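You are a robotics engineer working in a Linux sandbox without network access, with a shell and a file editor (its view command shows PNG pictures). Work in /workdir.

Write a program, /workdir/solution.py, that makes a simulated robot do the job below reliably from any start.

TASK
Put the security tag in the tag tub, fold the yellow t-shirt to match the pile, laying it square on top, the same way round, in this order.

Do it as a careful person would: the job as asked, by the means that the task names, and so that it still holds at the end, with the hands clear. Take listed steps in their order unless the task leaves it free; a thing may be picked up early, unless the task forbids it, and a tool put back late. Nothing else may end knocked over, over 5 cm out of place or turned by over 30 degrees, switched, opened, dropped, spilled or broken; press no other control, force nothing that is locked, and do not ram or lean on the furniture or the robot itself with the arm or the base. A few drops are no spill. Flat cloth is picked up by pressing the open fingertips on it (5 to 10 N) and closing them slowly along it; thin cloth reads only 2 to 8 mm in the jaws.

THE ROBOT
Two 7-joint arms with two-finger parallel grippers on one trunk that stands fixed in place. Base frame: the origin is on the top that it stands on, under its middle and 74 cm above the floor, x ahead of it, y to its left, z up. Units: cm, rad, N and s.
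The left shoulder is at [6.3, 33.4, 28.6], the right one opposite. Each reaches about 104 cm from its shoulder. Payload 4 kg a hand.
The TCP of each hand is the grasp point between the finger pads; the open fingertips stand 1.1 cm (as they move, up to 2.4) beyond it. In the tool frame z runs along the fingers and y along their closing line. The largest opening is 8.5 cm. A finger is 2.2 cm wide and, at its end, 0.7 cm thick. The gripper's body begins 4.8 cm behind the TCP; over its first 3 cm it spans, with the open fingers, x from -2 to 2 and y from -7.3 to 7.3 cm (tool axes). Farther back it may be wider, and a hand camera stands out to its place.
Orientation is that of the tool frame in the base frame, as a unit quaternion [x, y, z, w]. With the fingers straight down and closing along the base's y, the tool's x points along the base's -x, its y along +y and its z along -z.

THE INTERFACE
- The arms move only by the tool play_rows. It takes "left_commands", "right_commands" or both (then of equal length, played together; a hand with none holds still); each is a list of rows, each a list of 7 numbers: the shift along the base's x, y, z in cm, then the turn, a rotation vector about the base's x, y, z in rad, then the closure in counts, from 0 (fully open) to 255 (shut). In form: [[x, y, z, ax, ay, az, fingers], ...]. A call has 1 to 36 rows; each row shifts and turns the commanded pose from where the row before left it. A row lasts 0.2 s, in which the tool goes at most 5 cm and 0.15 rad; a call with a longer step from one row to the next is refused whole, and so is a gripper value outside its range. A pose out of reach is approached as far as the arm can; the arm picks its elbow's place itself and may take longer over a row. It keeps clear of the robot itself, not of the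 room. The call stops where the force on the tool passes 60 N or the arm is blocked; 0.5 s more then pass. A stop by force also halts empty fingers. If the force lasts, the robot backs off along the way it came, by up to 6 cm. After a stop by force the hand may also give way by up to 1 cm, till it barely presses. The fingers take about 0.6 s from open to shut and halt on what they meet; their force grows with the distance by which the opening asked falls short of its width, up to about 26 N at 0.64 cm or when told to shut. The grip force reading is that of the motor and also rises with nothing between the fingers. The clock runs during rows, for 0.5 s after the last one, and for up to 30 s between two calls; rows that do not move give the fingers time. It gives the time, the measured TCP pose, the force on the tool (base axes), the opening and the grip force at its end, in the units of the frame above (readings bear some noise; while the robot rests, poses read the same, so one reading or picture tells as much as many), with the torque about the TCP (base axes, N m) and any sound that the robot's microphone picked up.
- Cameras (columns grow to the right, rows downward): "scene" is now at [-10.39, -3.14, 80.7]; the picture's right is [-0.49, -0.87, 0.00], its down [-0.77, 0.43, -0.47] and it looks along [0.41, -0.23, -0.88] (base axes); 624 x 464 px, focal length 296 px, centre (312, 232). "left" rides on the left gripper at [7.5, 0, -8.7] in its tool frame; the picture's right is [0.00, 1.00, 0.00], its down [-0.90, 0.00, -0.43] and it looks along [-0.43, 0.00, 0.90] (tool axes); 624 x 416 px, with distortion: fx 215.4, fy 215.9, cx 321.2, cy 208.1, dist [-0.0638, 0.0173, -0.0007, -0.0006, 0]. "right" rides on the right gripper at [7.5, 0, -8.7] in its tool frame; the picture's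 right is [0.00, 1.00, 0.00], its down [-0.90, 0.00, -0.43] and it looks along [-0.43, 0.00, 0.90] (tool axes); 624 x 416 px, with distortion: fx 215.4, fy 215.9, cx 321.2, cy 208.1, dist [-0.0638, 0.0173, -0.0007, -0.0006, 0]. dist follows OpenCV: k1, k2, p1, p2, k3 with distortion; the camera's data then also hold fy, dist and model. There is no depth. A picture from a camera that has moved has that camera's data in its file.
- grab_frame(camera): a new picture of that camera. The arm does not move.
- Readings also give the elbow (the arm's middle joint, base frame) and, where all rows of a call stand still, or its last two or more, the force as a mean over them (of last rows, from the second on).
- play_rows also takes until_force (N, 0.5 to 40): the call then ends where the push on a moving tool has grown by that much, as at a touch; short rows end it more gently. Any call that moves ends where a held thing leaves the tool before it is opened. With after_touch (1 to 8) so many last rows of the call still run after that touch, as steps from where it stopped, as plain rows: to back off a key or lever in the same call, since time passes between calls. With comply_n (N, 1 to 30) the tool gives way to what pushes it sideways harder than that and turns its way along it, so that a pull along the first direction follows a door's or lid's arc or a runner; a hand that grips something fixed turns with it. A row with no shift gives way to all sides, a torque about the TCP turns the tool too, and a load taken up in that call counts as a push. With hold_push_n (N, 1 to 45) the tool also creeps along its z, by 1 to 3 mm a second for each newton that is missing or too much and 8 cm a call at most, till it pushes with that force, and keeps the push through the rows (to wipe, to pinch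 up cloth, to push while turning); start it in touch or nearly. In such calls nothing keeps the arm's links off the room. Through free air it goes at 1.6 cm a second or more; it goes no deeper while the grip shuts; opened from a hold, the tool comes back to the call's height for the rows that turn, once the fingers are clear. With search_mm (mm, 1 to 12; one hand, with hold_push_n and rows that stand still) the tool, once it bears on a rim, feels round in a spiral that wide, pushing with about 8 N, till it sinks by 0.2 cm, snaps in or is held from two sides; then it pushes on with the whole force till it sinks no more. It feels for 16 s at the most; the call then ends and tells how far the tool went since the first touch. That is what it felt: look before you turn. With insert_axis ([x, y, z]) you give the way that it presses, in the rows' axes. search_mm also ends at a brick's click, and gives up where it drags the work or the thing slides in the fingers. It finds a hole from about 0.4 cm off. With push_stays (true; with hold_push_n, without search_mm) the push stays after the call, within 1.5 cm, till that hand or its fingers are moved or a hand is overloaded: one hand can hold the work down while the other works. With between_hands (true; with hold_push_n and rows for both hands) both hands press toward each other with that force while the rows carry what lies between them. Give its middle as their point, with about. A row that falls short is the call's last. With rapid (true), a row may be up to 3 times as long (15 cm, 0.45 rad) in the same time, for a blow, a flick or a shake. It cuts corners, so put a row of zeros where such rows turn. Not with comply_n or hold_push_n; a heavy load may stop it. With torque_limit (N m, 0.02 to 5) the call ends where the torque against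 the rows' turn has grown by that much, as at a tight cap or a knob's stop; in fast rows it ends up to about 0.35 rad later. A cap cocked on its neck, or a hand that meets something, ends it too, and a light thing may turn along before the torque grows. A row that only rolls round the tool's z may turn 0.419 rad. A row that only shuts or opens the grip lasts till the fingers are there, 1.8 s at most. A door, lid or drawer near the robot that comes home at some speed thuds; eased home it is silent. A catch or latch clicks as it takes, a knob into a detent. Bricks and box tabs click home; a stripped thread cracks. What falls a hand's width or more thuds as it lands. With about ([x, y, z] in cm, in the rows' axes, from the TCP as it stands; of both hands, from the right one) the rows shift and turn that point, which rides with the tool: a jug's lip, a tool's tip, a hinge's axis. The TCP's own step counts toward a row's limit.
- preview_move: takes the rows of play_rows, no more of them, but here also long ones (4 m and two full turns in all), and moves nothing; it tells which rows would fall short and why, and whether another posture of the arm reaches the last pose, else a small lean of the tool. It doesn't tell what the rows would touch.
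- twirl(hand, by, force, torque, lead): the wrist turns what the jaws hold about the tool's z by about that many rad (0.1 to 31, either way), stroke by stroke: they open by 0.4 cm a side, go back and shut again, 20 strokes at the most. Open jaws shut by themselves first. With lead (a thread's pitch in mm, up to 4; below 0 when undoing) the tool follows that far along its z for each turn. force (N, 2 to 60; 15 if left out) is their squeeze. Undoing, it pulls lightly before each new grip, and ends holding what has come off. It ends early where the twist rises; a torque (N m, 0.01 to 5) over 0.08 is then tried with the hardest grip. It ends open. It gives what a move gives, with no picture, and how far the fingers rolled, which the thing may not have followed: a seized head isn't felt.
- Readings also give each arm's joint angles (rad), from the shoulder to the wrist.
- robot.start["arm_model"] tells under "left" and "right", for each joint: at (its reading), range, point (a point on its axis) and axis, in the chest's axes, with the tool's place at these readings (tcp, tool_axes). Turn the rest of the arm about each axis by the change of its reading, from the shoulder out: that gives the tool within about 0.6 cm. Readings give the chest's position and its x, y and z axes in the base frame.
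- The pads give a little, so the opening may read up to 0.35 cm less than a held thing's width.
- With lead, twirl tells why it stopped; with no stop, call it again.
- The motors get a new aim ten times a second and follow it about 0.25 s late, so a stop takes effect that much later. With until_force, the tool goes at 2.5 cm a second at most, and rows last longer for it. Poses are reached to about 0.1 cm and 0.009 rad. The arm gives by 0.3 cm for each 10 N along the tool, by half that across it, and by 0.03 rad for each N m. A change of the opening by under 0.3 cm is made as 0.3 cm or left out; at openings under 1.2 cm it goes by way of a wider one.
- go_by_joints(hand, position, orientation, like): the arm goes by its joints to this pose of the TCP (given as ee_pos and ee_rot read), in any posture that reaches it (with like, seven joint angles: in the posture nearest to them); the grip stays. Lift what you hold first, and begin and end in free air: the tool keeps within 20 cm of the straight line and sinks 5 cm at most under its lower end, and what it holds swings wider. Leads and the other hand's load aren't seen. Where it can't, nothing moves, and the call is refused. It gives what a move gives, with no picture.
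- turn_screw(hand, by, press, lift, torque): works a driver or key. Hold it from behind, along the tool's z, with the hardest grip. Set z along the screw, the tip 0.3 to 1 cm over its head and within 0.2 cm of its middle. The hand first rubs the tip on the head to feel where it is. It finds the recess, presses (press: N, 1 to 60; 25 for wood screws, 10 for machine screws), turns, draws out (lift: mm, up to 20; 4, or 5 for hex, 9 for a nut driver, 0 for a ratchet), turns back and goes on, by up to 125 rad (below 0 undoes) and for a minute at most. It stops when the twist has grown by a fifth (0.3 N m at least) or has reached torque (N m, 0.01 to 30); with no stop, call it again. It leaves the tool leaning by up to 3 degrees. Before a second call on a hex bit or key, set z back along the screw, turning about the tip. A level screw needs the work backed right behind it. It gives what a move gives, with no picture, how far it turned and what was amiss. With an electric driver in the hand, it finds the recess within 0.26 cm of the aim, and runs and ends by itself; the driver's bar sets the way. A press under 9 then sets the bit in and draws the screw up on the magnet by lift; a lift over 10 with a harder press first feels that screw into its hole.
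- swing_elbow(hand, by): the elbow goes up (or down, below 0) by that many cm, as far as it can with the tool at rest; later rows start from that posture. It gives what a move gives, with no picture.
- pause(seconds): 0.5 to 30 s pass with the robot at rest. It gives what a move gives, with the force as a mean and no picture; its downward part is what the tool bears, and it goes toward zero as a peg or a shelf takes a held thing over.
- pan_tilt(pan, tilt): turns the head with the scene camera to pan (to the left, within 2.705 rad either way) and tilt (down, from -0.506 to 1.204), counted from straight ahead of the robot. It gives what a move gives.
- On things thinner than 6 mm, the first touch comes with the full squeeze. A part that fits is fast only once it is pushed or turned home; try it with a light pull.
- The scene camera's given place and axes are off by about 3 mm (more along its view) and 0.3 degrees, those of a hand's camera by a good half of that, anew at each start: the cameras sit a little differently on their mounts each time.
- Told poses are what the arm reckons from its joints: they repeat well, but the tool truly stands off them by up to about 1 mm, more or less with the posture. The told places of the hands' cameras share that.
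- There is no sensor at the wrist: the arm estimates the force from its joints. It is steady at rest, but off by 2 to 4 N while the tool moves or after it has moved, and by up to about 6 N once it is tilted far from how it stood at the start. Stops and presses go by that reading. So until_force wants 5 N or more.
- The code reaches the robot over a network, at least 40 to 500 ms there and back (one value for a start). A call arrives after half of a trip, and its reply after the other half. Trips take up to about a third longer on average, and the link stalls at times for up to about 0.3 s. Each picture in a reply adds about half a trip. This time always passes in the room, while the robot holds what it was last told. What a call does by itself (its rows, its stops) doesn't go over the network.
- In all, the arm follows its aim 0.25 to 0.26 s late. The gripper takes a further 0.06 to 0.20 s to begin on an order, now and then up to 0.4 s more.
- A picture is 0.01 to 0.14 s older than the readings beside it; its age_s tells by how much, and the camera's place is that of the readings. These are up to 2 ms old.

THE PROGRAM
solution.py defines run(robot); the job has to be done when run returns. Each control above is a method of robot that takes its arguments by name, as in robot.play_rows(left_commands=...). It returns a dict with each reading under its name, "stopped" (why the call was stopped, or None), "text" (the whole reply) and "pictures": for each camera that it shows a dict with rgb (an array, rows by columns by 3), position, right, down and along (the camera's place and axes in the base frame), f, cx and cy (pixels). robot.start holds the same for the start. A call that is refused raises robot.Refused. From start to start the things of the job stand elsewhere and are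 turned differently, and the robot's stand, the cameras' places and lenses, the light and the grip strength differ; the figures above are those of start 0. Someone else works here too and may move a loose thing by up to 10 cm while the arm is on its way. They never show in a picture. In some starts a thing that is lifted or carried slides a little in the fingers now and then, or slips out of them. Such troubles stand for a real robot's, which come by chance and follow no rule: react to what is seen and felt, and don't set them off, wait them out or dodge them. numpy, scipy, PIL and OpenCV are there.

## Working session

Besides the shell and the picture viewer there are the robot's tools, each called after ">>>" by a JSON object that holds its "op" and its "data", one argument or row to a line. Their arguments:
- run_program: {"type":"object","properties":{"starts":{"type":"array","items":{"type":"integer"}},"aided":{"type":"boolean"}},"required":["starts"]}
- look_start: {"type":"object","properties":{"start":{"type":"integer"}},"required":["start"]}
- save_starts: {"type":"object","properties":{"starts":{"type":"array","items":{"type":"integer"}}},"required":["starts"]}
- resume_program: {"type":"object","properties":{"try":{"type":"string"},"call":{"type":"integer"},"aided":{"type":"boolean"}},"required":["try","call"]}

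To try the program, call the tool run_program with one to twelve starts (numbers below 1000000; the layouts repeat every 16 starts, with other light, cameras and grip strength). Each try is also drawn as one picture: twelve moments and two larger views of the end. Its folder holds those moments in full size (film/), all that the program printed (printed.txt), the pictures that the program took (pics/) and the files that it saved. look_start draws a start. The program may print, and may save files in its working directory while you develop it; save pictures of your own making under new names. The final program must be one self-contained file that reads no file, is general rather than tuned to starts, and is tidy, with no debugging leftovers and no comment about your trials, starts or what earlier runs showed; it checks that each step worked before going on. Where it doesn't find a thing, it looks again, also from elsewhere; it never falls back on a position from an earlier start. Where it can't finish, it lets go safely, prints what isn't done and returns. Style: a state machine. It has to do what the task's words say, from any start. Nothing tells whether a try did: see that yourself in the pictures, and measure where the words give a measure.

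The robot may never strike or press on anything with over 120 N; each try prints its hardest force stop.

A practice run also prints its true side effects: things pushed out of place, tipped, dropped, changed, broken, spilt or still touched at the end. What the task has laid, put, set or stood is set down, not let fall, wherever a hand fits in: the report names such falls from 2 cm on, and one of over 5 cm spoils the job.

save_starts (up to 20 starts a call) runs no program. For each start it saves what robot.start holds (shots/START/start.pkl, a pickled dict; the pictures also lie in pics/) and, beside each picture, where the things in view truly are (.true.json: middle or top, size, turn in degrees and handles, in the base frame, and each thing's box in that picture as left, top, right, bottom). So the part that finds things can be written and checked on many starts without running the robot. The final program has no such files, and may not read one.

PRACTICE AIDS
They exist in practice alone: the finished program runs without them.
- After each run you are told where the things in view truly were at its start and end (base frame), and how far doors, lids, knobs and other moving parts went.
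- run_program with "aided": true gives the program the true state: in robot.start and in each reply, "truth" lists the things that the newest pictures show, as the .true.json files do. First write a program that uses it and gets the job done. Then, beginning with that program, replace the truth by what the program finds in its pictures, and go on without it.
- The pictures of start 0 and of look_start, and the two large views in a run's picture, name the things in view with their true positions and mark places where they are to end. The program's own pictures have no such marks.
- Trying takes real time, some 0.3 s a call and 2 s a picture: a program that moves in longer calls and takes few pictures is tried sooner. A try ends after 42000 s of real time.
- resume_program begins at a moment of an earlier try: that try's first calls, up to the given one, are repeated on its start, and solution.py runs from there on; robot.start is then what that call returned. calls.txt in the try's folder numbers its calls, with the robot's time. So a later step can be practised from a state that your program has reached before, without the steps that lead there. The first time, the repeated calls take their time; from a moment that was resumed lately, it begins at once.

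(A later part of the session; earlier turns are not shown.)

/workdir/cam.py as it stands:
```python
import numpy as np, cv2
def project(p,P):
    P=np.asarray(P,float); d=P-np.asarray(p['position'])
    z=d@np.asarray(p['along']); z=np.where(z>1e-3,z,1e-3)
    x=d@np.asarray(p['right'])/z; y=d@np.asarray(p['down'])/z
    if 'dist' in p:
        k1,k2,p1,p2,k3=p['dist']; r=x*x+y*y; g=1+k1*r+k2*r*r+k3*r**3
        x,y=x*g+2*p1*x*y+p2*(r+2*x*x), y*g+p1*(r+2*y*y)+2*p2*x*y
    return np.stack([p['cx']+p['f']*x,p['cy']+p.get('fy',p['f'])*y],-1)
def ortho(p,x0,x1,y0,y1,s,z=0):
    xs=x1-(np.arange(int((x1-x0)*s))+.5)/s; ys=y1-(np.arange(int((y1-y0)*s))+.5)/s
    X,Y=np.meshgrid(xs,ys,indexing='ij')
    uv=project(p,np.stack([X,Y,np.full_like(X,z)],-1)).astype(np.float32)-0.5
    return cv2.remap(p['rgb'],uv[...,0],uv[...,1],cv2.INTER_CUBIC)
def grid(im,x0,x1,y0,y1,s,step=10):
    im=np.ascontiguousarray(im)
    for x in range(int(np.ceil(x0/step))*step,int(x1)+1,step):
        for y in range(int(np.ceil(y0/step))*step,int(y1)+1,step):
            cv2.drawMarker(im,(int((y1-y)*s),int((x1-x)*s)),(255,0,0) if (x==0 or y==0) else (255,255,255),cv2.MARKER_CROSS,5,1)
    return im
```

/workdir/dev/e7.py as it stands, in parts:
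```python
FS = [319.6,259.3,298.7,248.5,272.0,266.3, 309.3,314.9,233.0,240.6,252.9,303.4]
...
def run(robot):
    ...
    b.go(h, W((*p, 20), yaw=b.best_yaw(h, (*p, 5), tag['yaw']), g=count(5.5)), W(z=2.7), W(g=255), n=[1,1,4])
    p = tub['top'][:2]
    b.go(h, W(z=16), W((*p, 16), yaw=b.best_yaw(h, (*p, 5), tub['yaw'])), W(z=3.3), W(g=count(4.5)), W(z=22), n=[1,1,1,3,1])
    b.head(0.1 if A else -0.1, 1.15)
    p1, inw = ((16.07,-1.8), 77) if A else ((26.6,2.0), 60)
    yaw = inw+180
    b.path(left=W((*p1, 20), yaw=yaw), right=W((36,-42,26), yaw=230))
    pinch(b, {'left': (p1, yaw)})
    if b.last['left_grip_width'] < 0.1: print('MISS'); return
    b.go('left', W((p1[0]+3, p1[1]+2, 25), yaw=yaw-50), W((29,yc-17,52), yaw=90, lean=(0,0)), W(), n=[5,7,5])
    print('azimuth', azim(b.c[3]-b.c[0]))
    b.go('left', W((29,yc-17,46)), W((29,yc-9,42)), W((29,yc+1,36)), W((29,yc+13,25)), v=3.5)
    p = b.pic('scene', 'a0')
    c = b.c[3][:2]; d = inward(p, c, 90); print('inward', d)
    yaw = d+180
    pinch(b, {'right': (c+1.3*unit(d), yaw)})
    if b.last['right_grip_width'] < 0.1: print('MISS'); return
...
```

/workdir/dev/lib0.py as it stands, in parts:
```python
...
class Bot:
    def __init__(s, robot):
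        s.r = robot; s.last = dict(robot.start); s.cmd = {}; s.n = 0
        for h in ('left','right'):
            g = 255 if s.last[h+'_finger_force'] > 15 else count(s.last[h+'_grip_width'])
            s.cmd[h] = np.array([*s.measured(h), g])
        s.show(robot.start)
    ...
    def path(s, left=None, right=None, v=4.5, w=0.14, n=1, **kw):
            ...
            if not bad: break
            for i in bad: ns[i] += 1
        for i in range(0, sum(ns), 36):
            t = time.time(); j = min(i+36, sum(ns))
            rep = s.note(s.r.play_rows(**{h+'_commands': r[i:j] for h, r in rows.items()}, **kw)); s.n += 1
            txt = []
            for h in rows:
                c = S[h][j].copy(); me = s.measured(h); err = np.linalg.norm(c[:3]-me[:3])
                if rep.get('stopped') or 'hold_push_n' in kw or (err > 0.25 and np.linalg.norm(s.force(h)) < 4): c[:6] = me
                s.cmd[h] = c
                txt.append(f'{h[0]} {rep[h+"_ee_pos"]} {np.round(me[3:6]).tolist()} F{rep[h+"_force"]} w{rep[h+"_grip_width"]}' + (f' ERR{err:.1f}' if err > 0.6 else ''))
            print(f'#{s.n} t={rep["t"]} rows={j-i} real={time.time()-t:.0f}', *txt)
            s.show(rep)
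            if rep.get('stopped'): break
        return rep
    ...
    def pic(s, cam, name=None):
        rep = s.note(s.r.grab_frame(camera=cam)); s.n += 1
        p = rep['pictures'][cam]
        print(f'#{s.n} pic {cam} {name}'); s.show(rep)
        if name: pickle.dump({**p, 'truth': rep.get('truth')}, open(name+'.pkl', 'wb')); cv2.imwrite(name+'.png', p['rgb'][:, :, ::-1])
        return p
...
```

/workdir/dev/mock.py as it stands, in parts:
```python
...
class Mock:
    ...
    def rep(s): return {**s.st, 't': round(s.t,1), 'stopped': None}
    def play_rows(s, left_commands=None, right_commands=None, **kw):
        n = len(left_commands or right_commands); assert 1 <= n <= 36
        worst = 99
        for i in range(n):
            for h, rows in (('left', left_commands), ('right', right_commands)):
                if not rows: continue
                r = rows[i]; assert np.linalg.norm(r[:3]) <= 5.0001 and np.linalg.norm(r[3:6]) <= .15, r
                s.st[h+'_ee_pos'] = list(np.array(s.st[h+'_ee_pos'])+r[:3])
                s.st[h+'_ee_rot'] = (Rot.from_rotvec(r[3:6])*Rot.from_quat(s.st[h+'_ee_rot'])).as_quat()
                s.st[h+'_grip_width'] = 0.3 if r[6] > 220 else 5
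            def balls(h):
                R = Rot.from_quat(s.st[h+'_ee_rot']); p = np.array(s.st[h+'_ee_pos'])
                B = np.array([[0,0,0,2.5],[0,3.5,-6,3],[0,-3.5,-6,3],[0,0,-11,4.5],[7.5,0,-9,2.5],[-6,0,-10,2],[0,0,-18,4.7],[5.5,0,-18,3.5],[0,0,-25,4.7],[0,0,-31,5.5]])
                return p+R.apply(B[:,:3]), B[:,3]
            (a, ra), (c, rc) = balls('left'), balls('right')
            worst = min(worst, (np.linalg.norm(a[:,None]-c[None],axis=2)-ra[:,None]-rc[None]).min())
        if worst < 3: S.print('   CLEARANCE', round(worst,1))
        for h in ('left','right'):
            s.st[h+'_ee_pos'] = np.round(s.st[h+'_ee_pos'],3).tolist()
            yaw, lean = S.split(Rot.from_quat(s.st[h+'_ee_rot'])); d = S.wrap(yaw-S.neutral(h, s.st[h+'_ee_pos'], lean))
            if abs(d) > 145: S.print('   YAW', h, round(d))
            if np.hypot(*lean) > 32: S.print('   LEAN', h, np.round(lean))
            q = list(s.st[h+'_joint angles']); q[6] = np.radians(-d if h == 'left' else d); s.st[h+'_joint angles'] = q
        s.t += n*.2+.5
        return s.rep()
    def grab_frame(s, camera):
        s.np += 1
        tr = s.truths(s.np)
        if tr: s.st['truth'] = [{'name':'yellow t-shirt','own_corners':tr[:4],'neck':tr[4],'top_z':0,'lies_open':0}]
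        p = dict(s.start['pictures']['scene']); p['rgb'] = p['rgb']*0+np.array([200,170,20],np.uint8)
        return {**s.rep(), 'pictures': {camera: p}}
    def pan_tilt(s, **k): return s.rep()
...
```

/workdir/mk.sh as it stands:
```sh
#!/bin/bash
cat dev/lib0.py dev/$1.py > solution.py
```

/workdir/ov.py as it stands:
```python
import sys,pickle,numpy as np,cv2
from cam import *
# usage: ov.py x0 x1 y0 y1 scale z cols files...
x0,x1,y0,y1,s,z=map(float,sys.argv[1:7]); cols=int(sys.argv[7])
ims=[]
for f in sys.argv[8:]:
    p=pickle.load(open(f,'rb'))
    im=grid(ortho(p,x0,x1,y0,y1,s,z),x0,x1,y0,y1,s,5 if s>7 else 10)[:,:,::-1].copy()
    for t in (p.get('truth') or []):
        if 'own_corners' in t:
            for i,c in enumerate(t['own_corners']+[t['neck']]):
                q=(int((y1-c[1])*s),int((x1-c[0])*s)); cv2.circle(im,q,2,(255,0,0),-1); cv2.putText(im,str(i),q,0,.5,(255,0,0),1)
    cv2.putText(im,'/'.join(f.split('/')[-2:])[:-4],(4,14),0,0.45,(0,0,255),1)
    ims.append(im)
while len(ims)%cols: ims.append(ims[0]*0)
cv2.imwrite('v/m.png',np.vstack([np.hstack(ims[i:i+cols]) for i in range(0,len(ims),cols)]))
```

View /workdir/v/m.png

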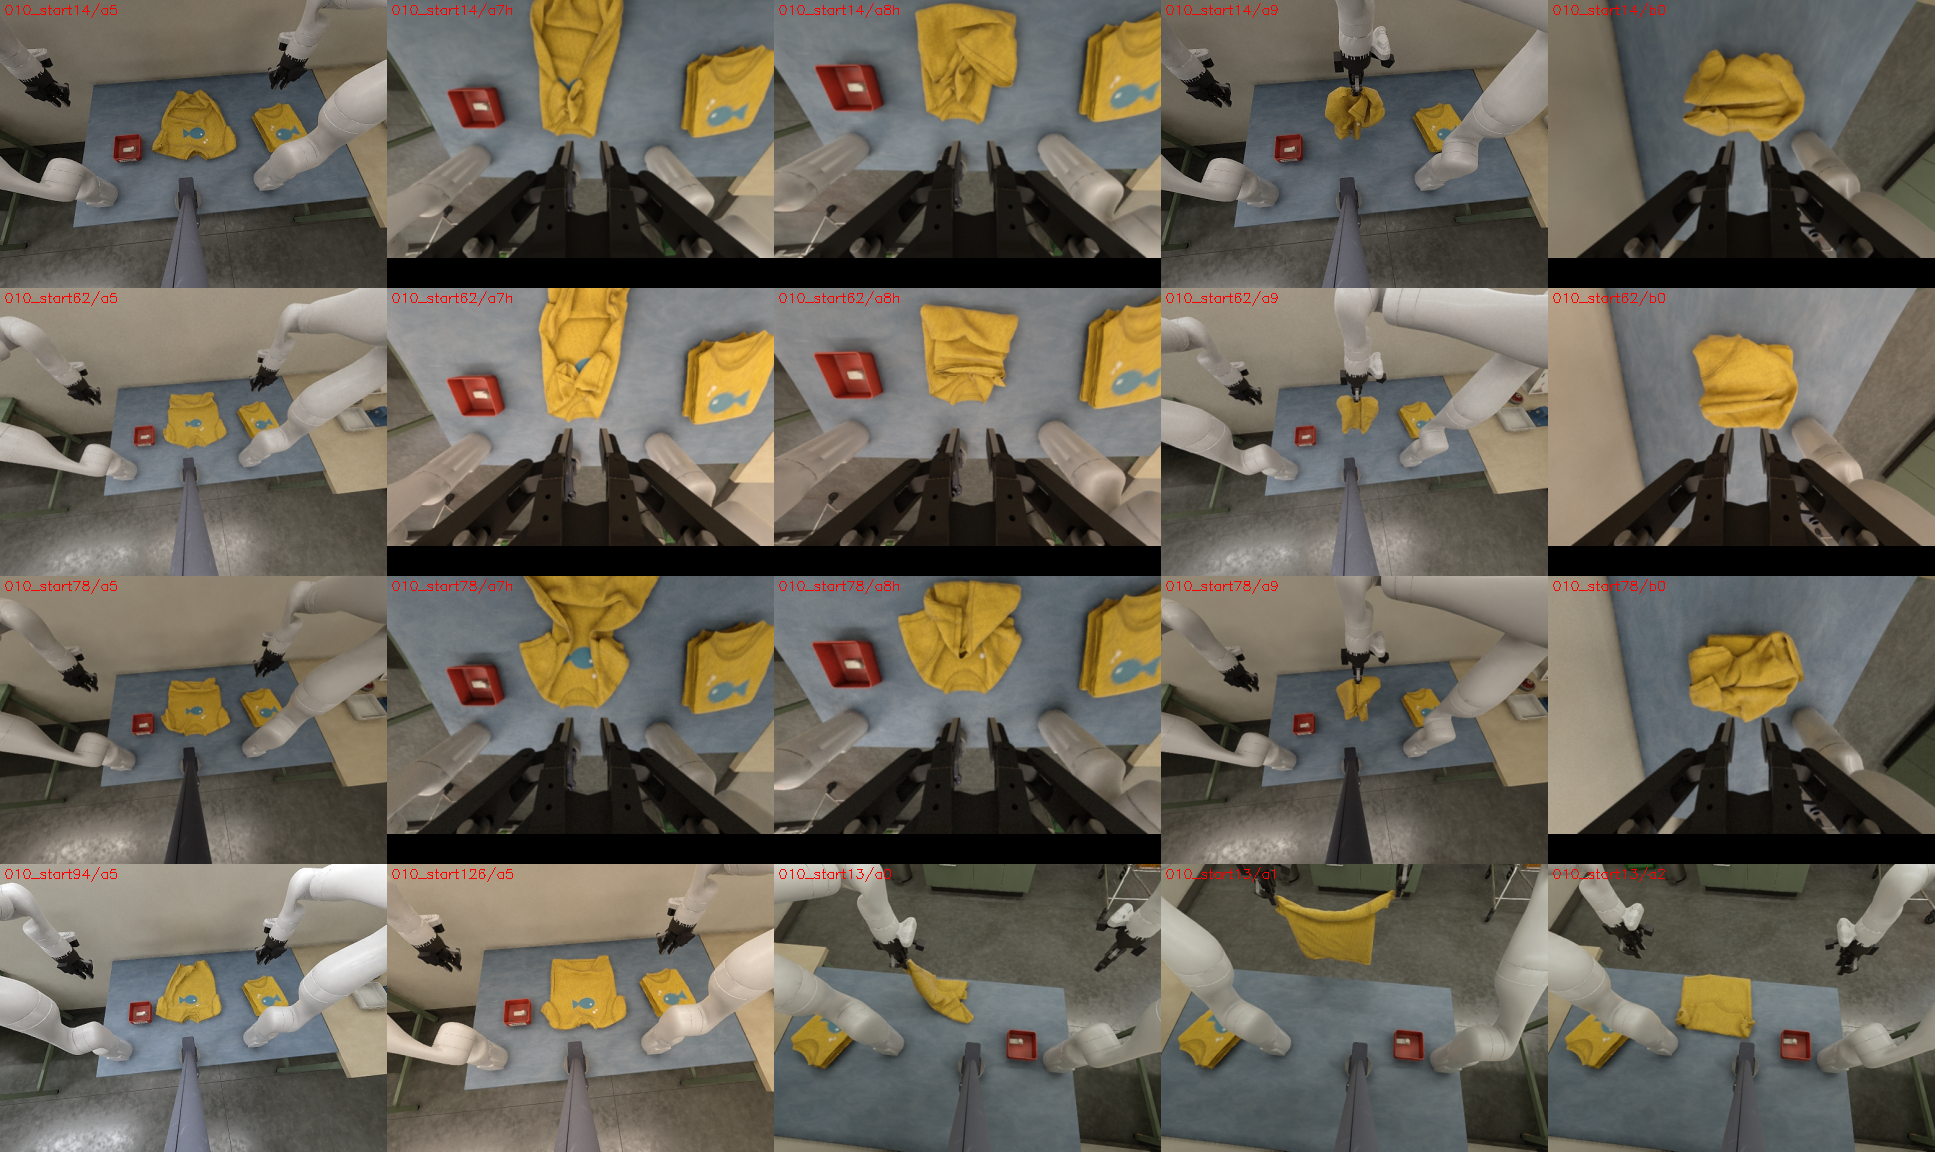

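```bash
cd /workdir; python3 ov.py 8 48 -32 18 7 0.5 6 runs/010_start{14,46,62,78,94,126}/a0.pkl; cp v/m.png v/m1.png;  python3 ov.py 8 48 -12 38 7 0.5 6 runs/010_start{13,45,61,77,109,125}/a0.pkl; cp v/m.png v/m2.png; python3 ov.py 8 62 -32 18 7 0.5 6 runs/010_start{14,46,62,78,94,126}/a2.pkl runs/010_start{14,46,62,78,94,126}/a5.pkl; python3 -c "
import cv2,numpy as np
cv2.imwrite('v/m.png',np.vstack([cv2.imread(f'v/{n}.png') for n in ('m1','m2','m')]))"; grep -h azimuth runs/010_*/log.txt
```

```text
azimuth -115.69369965939961
azimuth -161.96571443287016
azimuth 45.360346063387226
azimuth -134.40319054877082
azimuth 25.046200779642785
azimuth -141.753574035531
azimuth 42.95459151111277
azimuth -133.3316625517067
azimuth 45.384529659584516
azimuth -133.19126067750793
azimuth 34.78913230892208
azimuth 44.66097567554854
```

View /workdir/v/m.png

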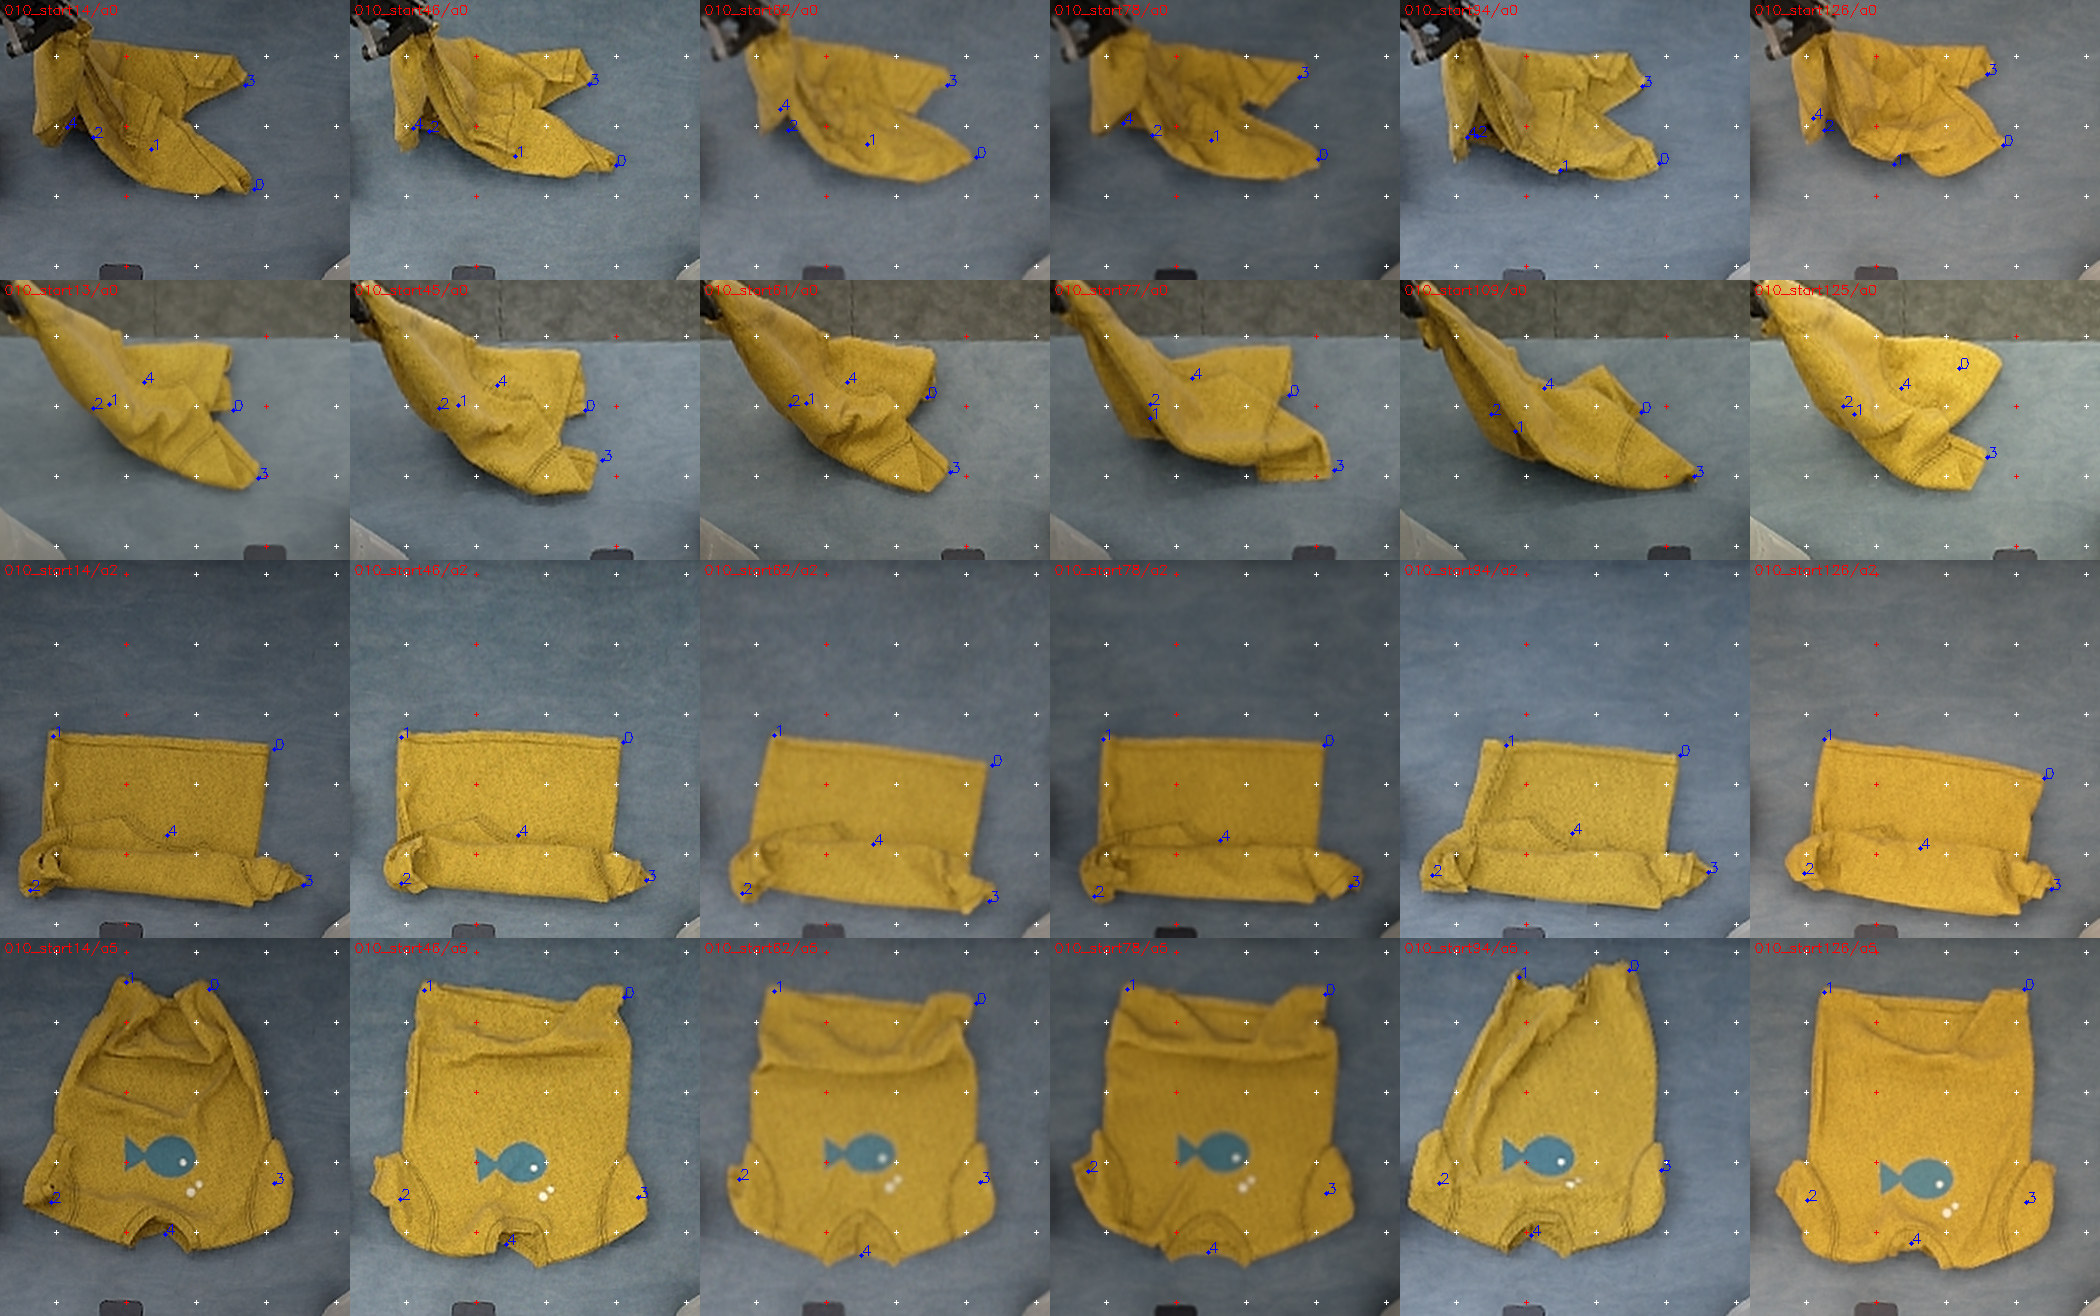

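>>> {"op": "save_starts", "data": {
  "starts": [28,44,60,76,92,108,124,140,156,172,188]
}}

```text
shots/28: start.pkl, pics/000_scene.true.json, pics/000_right.true.json, pics/000_left.true.json
shots/44: start.pkl, pics/000_scene.true.json, pics/000_right.true.json, pics/000_left.true.json
shots/60: start.pkl, pics/000_scene.true.json, pics/000_right.true.json, pics/000_left.true.json
shots/76: start.pkl, pics/000_scene.true.json, pics/000_right.true.json, pics/000_left.true.json
shots/92: start.pkl, pics/000_scene.true.json, pics/000_right.true.json, pics/000_left.true.json
shots/108: start.pkl, pics/000_scene.true.json, pics/000_right.true.json, pics/000_left.true.json
shots/124: start.pkl, pics/000_scene.true.json, pics/000_right.true.json, pics/000_left.true.json
shots/140: start.pkl, pics/000_scene.true.json, pics/000_right.true.json, pics/000_left.true.json
shots/156: start.pkl, pics/000_scene.true.json, pics/000_right.true.json, pics/000_left.true.json
shots/172: start.pkl, pics/000_scene.true.json, pics/000_right.true.json, pics/000_left.true.json
shots/188: start.pkl, pics/000_scene.true.json, pics/000_right.true.json, pics/000_left.true.json
```

```bash
cd /workdir; cat runs/010_start13/calls.txt | cut -c1-300 | head -8; cat runs/010_start13/printed.txt | head; python3 - <<'EOF'
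import cv2,numpy as np
a=cv2.imread('runs/010_start46/a3.png')[0:260,130:520]; b=cv2.imread('runs/010_start46/a8h.png'); c=cv2.imread('runs/010_start13/film/02_11s.png')
cv2.imwrite('v/m.png',cv2.resize(a,None,fx=3,fy=3,interpolation=cv2.INTER_CUBIC))
EOF
ls runs/010_start13/film
```

```text
1 5.4 s play_rows
2 11.7 s play_rows
3 13.9 s play_rows
4 15.2 s pan_tilt
5 20.2 s play_rows
6 21.5 s play_rows
7 29.2 s play_rows
8 35.4 s play_rows
00_0s.png
01_5s.png
02_12s.png
03_20s.png
04_29s.png
05_35s.png
06_39s.png
07_46s.png
08_50s.png
09_64s.png
10_64s.png
11_64s.png[ WARN:0@0.023] global loadsave.cpp:275 findDecoder imread_('runs/010_start13/film/02_11s.png'): can't open/read file: check file path/integrity
```

View /workdir/v/m.png

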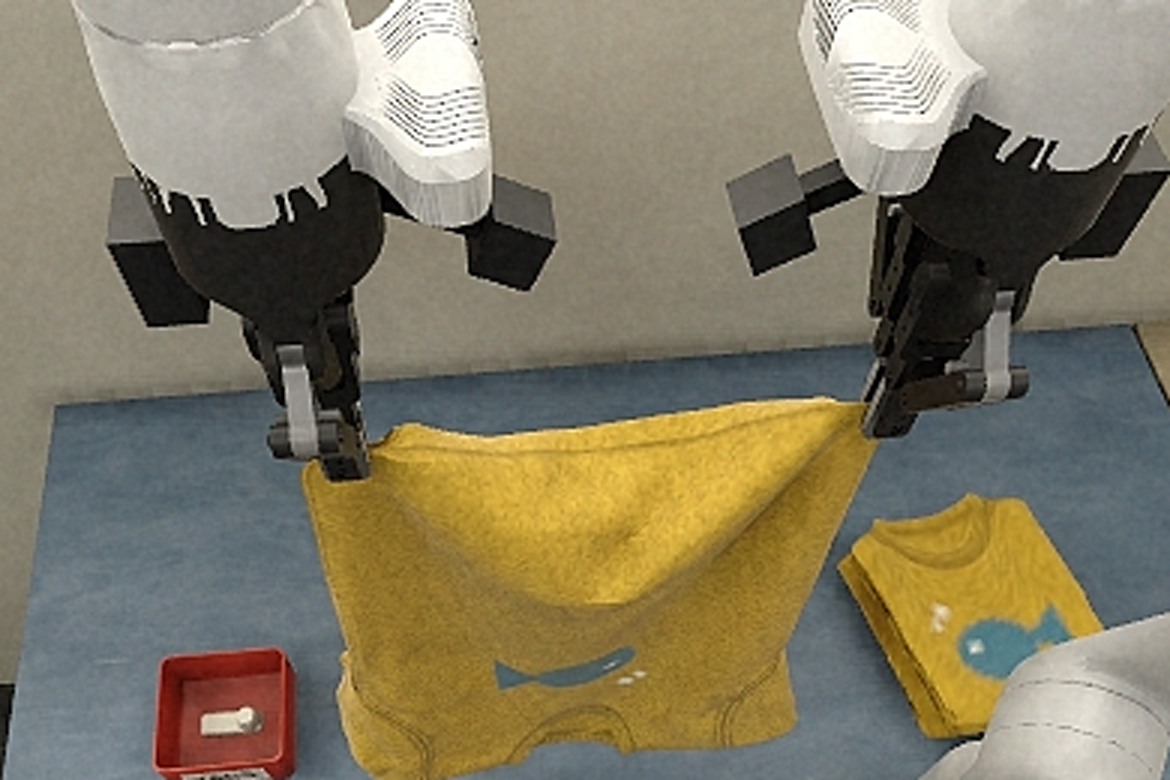

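```bash
cd /workdir; cat > dev/lib1.py <<'EOF'
import numpy as np, cv2, time, pickle, json, builtins
from scipy.spatial.transform import Rotation as Rot
def print(*a, **k):
    with open('log.txt', 'a') as f: builtins.print(*a, **k, file=f)

HANDS = ('left', 'right')
SIDE = {'left': 1, 'right': -1}
OTHER = {'left': 'right', 'right': 'left'}
DOWN = Rot.from_quat([0, 1, 0, 0])
SHOULDER = {'left': np.array([6.0, 33.0, 28.6]), 'right': np.array([6.0, -33.0, 28.6])}
TIP = 2.4
WRIST = 30.95 + TIP
def wrap(a): return (a + 180.0) % 360.0 - 180.0
def unit(deg): return np.array([np.cos(np.radians(deg)), np.sin(np.radians(deg))])
def azim(v): return float(np.degrees(np.arctan2(v[1], v[0])))
def norm(v): return np.linalg.norm(v, axis=-1)
def tilt(lean): return Rot.from_rotvec(np.radians([lean[1], -lean[0], 0]))
def orient(yaw, lean=(0, 0)): return tilt(lean) * Rot.from_euler('z', yaw, degrees=True) * DOWN
def axis_of(lean):
    lean = np.radians(lean); a = norm(lean)[..., None]
    return np.concatenate([lean*np.sinc(a/np.pi), -np.cos(a)], -1)
def split(R):
    z = R.apply([0, 0, 1]); a = np.degrees(np.arccos(np.clip(-z[2], -1, 1))); n = np.hypot(z[0], z[1])
    lean = z[:2] / n * a if n > 1e-9 else np.zeros(2)
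    return float(np.degrees((tilt(lean).inv() * R * DOWN.inv()).as_rotvec()[2])), lean
def wrist(p, lean): return np.asarray(p[:3], float) - WRIST*axis_of(np.asarray(lean, float))
def neutral(h, p, lean=(0, 0)): return azim(wrist(p, lean)[:2] - SHOULDER[h][:2]) + 180.0
def count(width): return int(np.clip(np.interp(width, [0, 2.7, 4.5, 5.2, 8.5], [228, 172, 120, 100, 0]), 0, 255))
def shortening(width): return float(np.interp(width, [0, 2, 3.5, 5.2, 7, 8.5], [0, 0.02, 0.1, 0.3, 0.75, 1.3]))
GRID = np.array([(a, b) for a in range(-72, 73, 2) for b in range(-72, 73, 2) if a*a+b*b <= 72*72], float)
def aim(h, p, wish=(0, 0), along=None):
    wish = np.asarray(wish, float); p = np.asarray(p[:3], float)
    L = np.vstack([wish, GRID]) if along is None else np.vstack([wish, np.outer(np.arange(-60, 61), unit(along))])
    ax = axis_of(L); w = p - WRIST*ax; span = norm(w - SHOULDER[h])
    bad = np.maximum(26.5 - span, 0) + np.maximum(span - 70, 0)
    for back, r in ((6, 4), (12, 6), (20, 6), (27, 5), (WRIST, 5.5)):
        q = p - back*ax
        bad += np.maximum(r + 6 - norm(q[:, :2]), 0)
        bad += np.maximum(r + 7.5 - norm(q[:, :2] - SHOULDER[OTHER[h]][:2]), 0)
        bad += np.maximum(r + 6 - norm(q - np.c_[np.tile(SHOULDER[h][:2], (len(q), 1)), np.minimum(q[:, 2], 33)]), 0)
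    d = w[:, :2] - SHOULDER[h][:2]; t = np.clip(-(d@SHOULDER[h][:2])/np.maximum((d*d).sum(1), 1e-6), 0, 1)
    bad += np.maximum(11 - norm(SHOULDER[h][:2] + t[:, None]*d), 0) + 20*((w[:, 0] < 6) & (w[:, 1]*SIDE[h] < 0))
    return L[np.argmin(norm(L - wish) + 40*bad)]

class W:
    def __init__(s, p=None, yaw=None, lean=None, g=None, z=None, d=None, fix=False):
        s.p, s.yaw, s.lean, s.g, s.z, s.d, s.fix = p, yaw, lean, g, z, d, fix

class Bot:
    def __init__(s, robot):
        s.r = robot; s.last = dict(robot.start); s.cmd = {}; s.wish = {}; s.n = 0
        for h in HANDS:
            g = 255 if s.last[h+'_finger_force'] > 15 else count(s.last[h+'_grip_width'])
            s.cmd[h] = np.array([*s.measured(h), g]); s.wish[h] = s.cmd[h][4:6].copy()
        s.show(robot.start)
    def note(s, rep, what=''):
        s.last = {**s.last, **rep}
        if rep.get('stopped'): print('STOPPED', what, rep['stopped'][:150])
        return rep
    def pos(s, h): return s.cmd[h][:3].copy()
    def force(s, h): return np.array(s.last[h+'_force'], float)
    def width(s, h): return s.last[h+'_grip_width']
    def measured(s, h):
        yaw, lean = split(Rot.from_quat(s.last[h+'_ee_rot'])); p = np.array(s.last[h+'_ee_pos']) + TIP*axis_of(lean)
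        q7 = np.degrees(s.last[h+'_joint angles'][6])
        guess = neutral(h, p, lean) + (-q7 if h == 'left' else q7)
        return np.array([*p, guess + wrap(yaw - guess), *lean])
    def best_yaw(s, h, p, yaw):
        n = neutral(h, p, aim(h, p)); return n + wrap(2*(yaw - n))/2
    def targets(s, h, pts):
        out = [s.cmd[h].copy()]
        for w in pts:
            t = out[-1].copy()
            if w.p is not None: t[:len(w.p)] = w.p
            if w.d is not None: t[:3] += w.d
            if w.z is not None: t[2] = w.z
            if w.lean is not None: t[4:6] = s.wish[h] = np.array(w.lean, float)
            if not w.fix: t[4:6] = aim(h, t, s.wish[h])
            if w.yaw is not None: n = neutral(h, t, t[4:6]); t[3] = n + wrap(w.yaw - n)
            if w.g is not None: t[6] = w.g
            out.append(t)
        return out
    def path(s, left=None, right=None, v=4.5, w=0.14, n=1, **kw):
        T = {h: s.targets(h, p if isinstance(p, list) else [p]) for h, p in (('left', left), ('right', right)) if p is not None}
        m = max(len(t) for t in T.values()) - 1
        for t in T.values(): t += [t[-1]]*(m+1-len(t))
        ns = [n]*m if np.isscalar(n) else list(n)
        vs = [v]*m if np.isscalar(v) else list(v)
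        for t in T.values():
            for i in range(m):
                d = t[i+1]-t[i]
                ns[i] = max(ns[i], int(np.ceil(norm(d[:3])/vs[i] - 1e-6)), int(np.ceil(np.radians(norm(d[3:6]))*1.03/w - 1e-6)))
        while True:
            S = {h: [t[0]] + [t[i] + (t[i+1]-t[i])*(k+1)/ns[i] for i in range(m) for k in range(ns[i])] for h, t in T.items()}
            rows = {}
            for h, X in S.items():
                Rs = [orient(x[3], x[4:6]) for x in X]; Ps = [x[:3] - TIP*axis_of(x[4:6]) for x in X]
                rows[h] = [[*map(float, Ps[k+1]-Ps[k]), *map(float, (Rs[k+1]*Rs[k].inv()).as_rotvec()), int(round(X[k+1][6]))] for k in range(len(X)-1)]
            bad = {int(np.searchsorted(np.cumsum(ns), k, side='right')) for r in rows.values() for k, x in enumerate(r) if norm(x[3:6]) > 0.149 or norm(x[:3]) > 4.95}
            if not bad: break
            for i in bad: ns[i] += 1
        for i in range(0, sum(ns), 36):
            t = time.time(); j = min(i+36, sum(ns))
            rep = s.note(s.r.play_rows(**{h+'_commands': r[i:j] for h, r in rows.items()}, **kw)); s.n += 1
            txt = []; s.err = 0
            for h in rows:
                c = S[h][j].copy(); me = s.measured(h); err = norm(c[:3]-me[:3]); s.err = max(s.err, err)
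                if rep.get('stopped') or 'hold_push_n' in kw or (err > 0.4 and norm(s.force(h)) < 4) or err > 1.5: c[:6] = me
                s.cmd[h] = c
                txt.append(f'{h[0]} {np.round(me[:3], 1).tolist()} {np.round(me[3:6]).tolist()} F{rep[h+"_force"]} w{rep[h+"_grip_width"]}' + (f' ERR{err:.1f}' if err > 0.6 else ''))
            print(f'#{s.n} t={rep["t"]} rows={j-i} real={time.time()-t:.0f}', *txt)
            if s.err > 1 or rep.get('stopped'): print('TEXT', str(rep.get('text'))[:500].replace('\n', ' | '))
            s.show(rep)
            if rep.get('stopped'): break
        return rep
    def go(s, h, *pts, **kw):
        return s.path(**{h: list(pts)}, **kw)
    def show(s, rep):
        for th in rep.get('truth') or []:
            if 'own_corners' in th:
                if th['own_corners'] != getattr(s, 'sh', {}).get('own_corners'):
                    print('     hem', th['own_corners'][:2], 'slv', th['own_corners'][2:], 'neck', th['neck'], 'top', th['top_z'], 'open', th['lies_open'])
                s.sh = th; s.c = np.array(th['own_corners']+[th['neck']])
    def pic(s, cam, name=None):
        rep = s.note(s.r.grab_frame(camera=cam)); s.n += 1
        p = rep['pictures'][cam]
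        print(f'#{s.n} pic {cam} {name}'); s.show(rep)
        if name: pickle.dump({**p, 'truth': rep.get('truth')}, open(name+'.pkl', 'wb')); cv2.imwrite(name+'.png', p['rgb'][:, :, ::-1])
        return p
    def head(s, pan, tilt):
        s.n += 1
        return s.note(s.r.pan_tilt(pan=pan, tilt=tilt))
    def pause(s, t):
        s.n += 1
        rep = s.note(s.r.pause(seconds=t)); s.show(rep)
        return rep

def variant(robot):
    return int(np.argmin(np.abs(np.array(FS)-robot.start['pictures']['scene']['f'])))
def project(p,P):
    P=np.asarray(P,float); d=P-np.asarray(p['position'])
    z=d@np.asarray(p['along']); z=np.where(z>1e-3,z,1e-3)
    x=d@np.asarray(p['right'])/z; y=d@np.asarray(p['down'])/z
    if 'dist' in p:
        k1,k2,p1,p2,k3=p['dist']; r=x*x+y*y; g=1+k1*r+k2*r*r+k3*r**3
        x,y=x*g+2*p1*x*y+p2*(r+2*x*x), y*g+p1*(r+2*y*y)+2*p2*x*y
    return np.stack([p['cx']+p['f']*x,p['cy']+p.get('fy',p['f'])*y],-1)
def yellow_pts(p, c, r, z=0.5):
    g = np.arange(-r, r+.01, .25); X, Y = np.meshgrid(g, g); k = X*X+Y*Y <= r*r
    P = np.stack([X[k]+c[0], Y[k]+c[1], np.full(k.sum(), z)], 1)
    uv = np.round(project(p, P)-.5).astype(int); H, Wd = p['rgb'].shape[:2]
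    ok = (uv[:,0]>=0)&(uv[:,0]<Wd)&(uv[:,1]>=0)&(uv[:,1]<H); P, uv = P[ok], uv[ok]
    c3 = cv2.GaussianBlur(p['rgb'], (3,3), 0.7)[uv[:,1], uv[:,0]].astype(float)
    return P[(c3[:,2] < 0.55*c3[:,0]) & (c3[:,1] > 0.55*c3[:,0])][:, :2]
def inward(p, c, default):
    Q = yellow_pts(p, c, 5.0)
    return default if len(Q) < 10 else azim(Q.mean(0)-np.asarray(c)[:2])

def pinch(b, spots, width=5.0, press=0.05, via=8):
    A, B = {}, {}
    for h, sp in spots.items():
        xy, yaw = sp[:2]
        lean = aim(h, (*xy, 0), sp[2] if len(sp) > 2 else (0, 0), along=yaw)
        ax = axis_of(lean); rise = 1.1*norm(ax[:2])
        at = lambda w, dz: np.array([*xy, rise+dz]) + ax*shortening(w)
        A[h] = [W(at(width, via), yaw=yaw, lean=lean, g=count(width), fix=True), W(at(width, 1.2), fix=True)]
        B[h] = [W(at(width, -press), fix=True)] + [W(at(w, -press)+(*(0.06*(-1)**i*unit(yaw)), 0), g=count(w) if w > 0 else 255, fix=True) for i, w in enumerate(np.linspace(width, 0, 6)[1:])] + [W(d=(0,0,0.12), fix=True)]
    b.path(**A)
    b.path(**B, n=[2,1,1,1,1,1,2])
    return all(b.width(h) > 0.1 for h in spots)
def let_go(b, dirs, up=7, sweep=2.5):
    b.path(**{h: [W(g=count(2.2), d=(*(0.4*d), 0), fix=True), W(d=(*(sweep*d), 0.5), fix=True), W(d=(*(1.0*d), up))] for h, d in dirs.items()}, n=[3,2,2])
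def arc(P, Q, height, lean=None, zend=1.0, base=(0, 0)):
    z0 = P[2]; P = np.array(P[:2]); Q = np.array(Q[:2]); out = []
    for f, hh in ((0.12,0.55),(0.35,0.92),(0.6,0.95),(0.85,0.55),(1,0)):
        out.append(W((*(P+(Q-P)*f), z0+(zend-z0)*f+height*hh), lean=None if lean is None else np.array(lean)*f+base))
    return out
def things(robot):
    return {t['name']+('_top' if 'top' in t else ''): t for t in robot.start['truth']}
EOF
sed -i 's/lib0/lib1/' mk.sh
python3 - <<'EOF'
import pickle,json,glob
for k in range(12,190,16):
    s=pickle.load(open(f'/workdir/shots/{k}/start.pkl','rb')); print(k, round(s['pictures']['scene']['f'],1), end='; ')
    for f in glob.glob(f'/workdir/shots/{k}/pics/*.true.json'):
        for t in json.load(open(f))['things']:
            if 'folded' in t['name']: print(t['centre'],t['yaw'],end=' ')
    print()
EOF
python3 - <<'EOF'
import pickle,cv2,sys
sys.path.insert(0,'/workdir')
from cam import *
import numpy as np
ims=[]
for k in (12,28,44,60):
    p=pickle.load(open(f'/workdir/shots/{k}/start.pkl','rb'))['pictures']['scene']
    ims.append(grid(ortho(p,0,50,35,80,8,6.3),0,50,35,80,8,5)[:,:,::-1])
cv2.imwrite('/workdir/v/m.png',np.hstack(ims))
EOF
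```

```text
12 313.5; 
28 249.3; 
44 254.7; 
60 265.7; 
76 263.4; 
92 240.6; 
108 238.1; 
124 266.1; 
140 248.3; 
156 298.4; 
172 321.9; 
188 263.9; 
```

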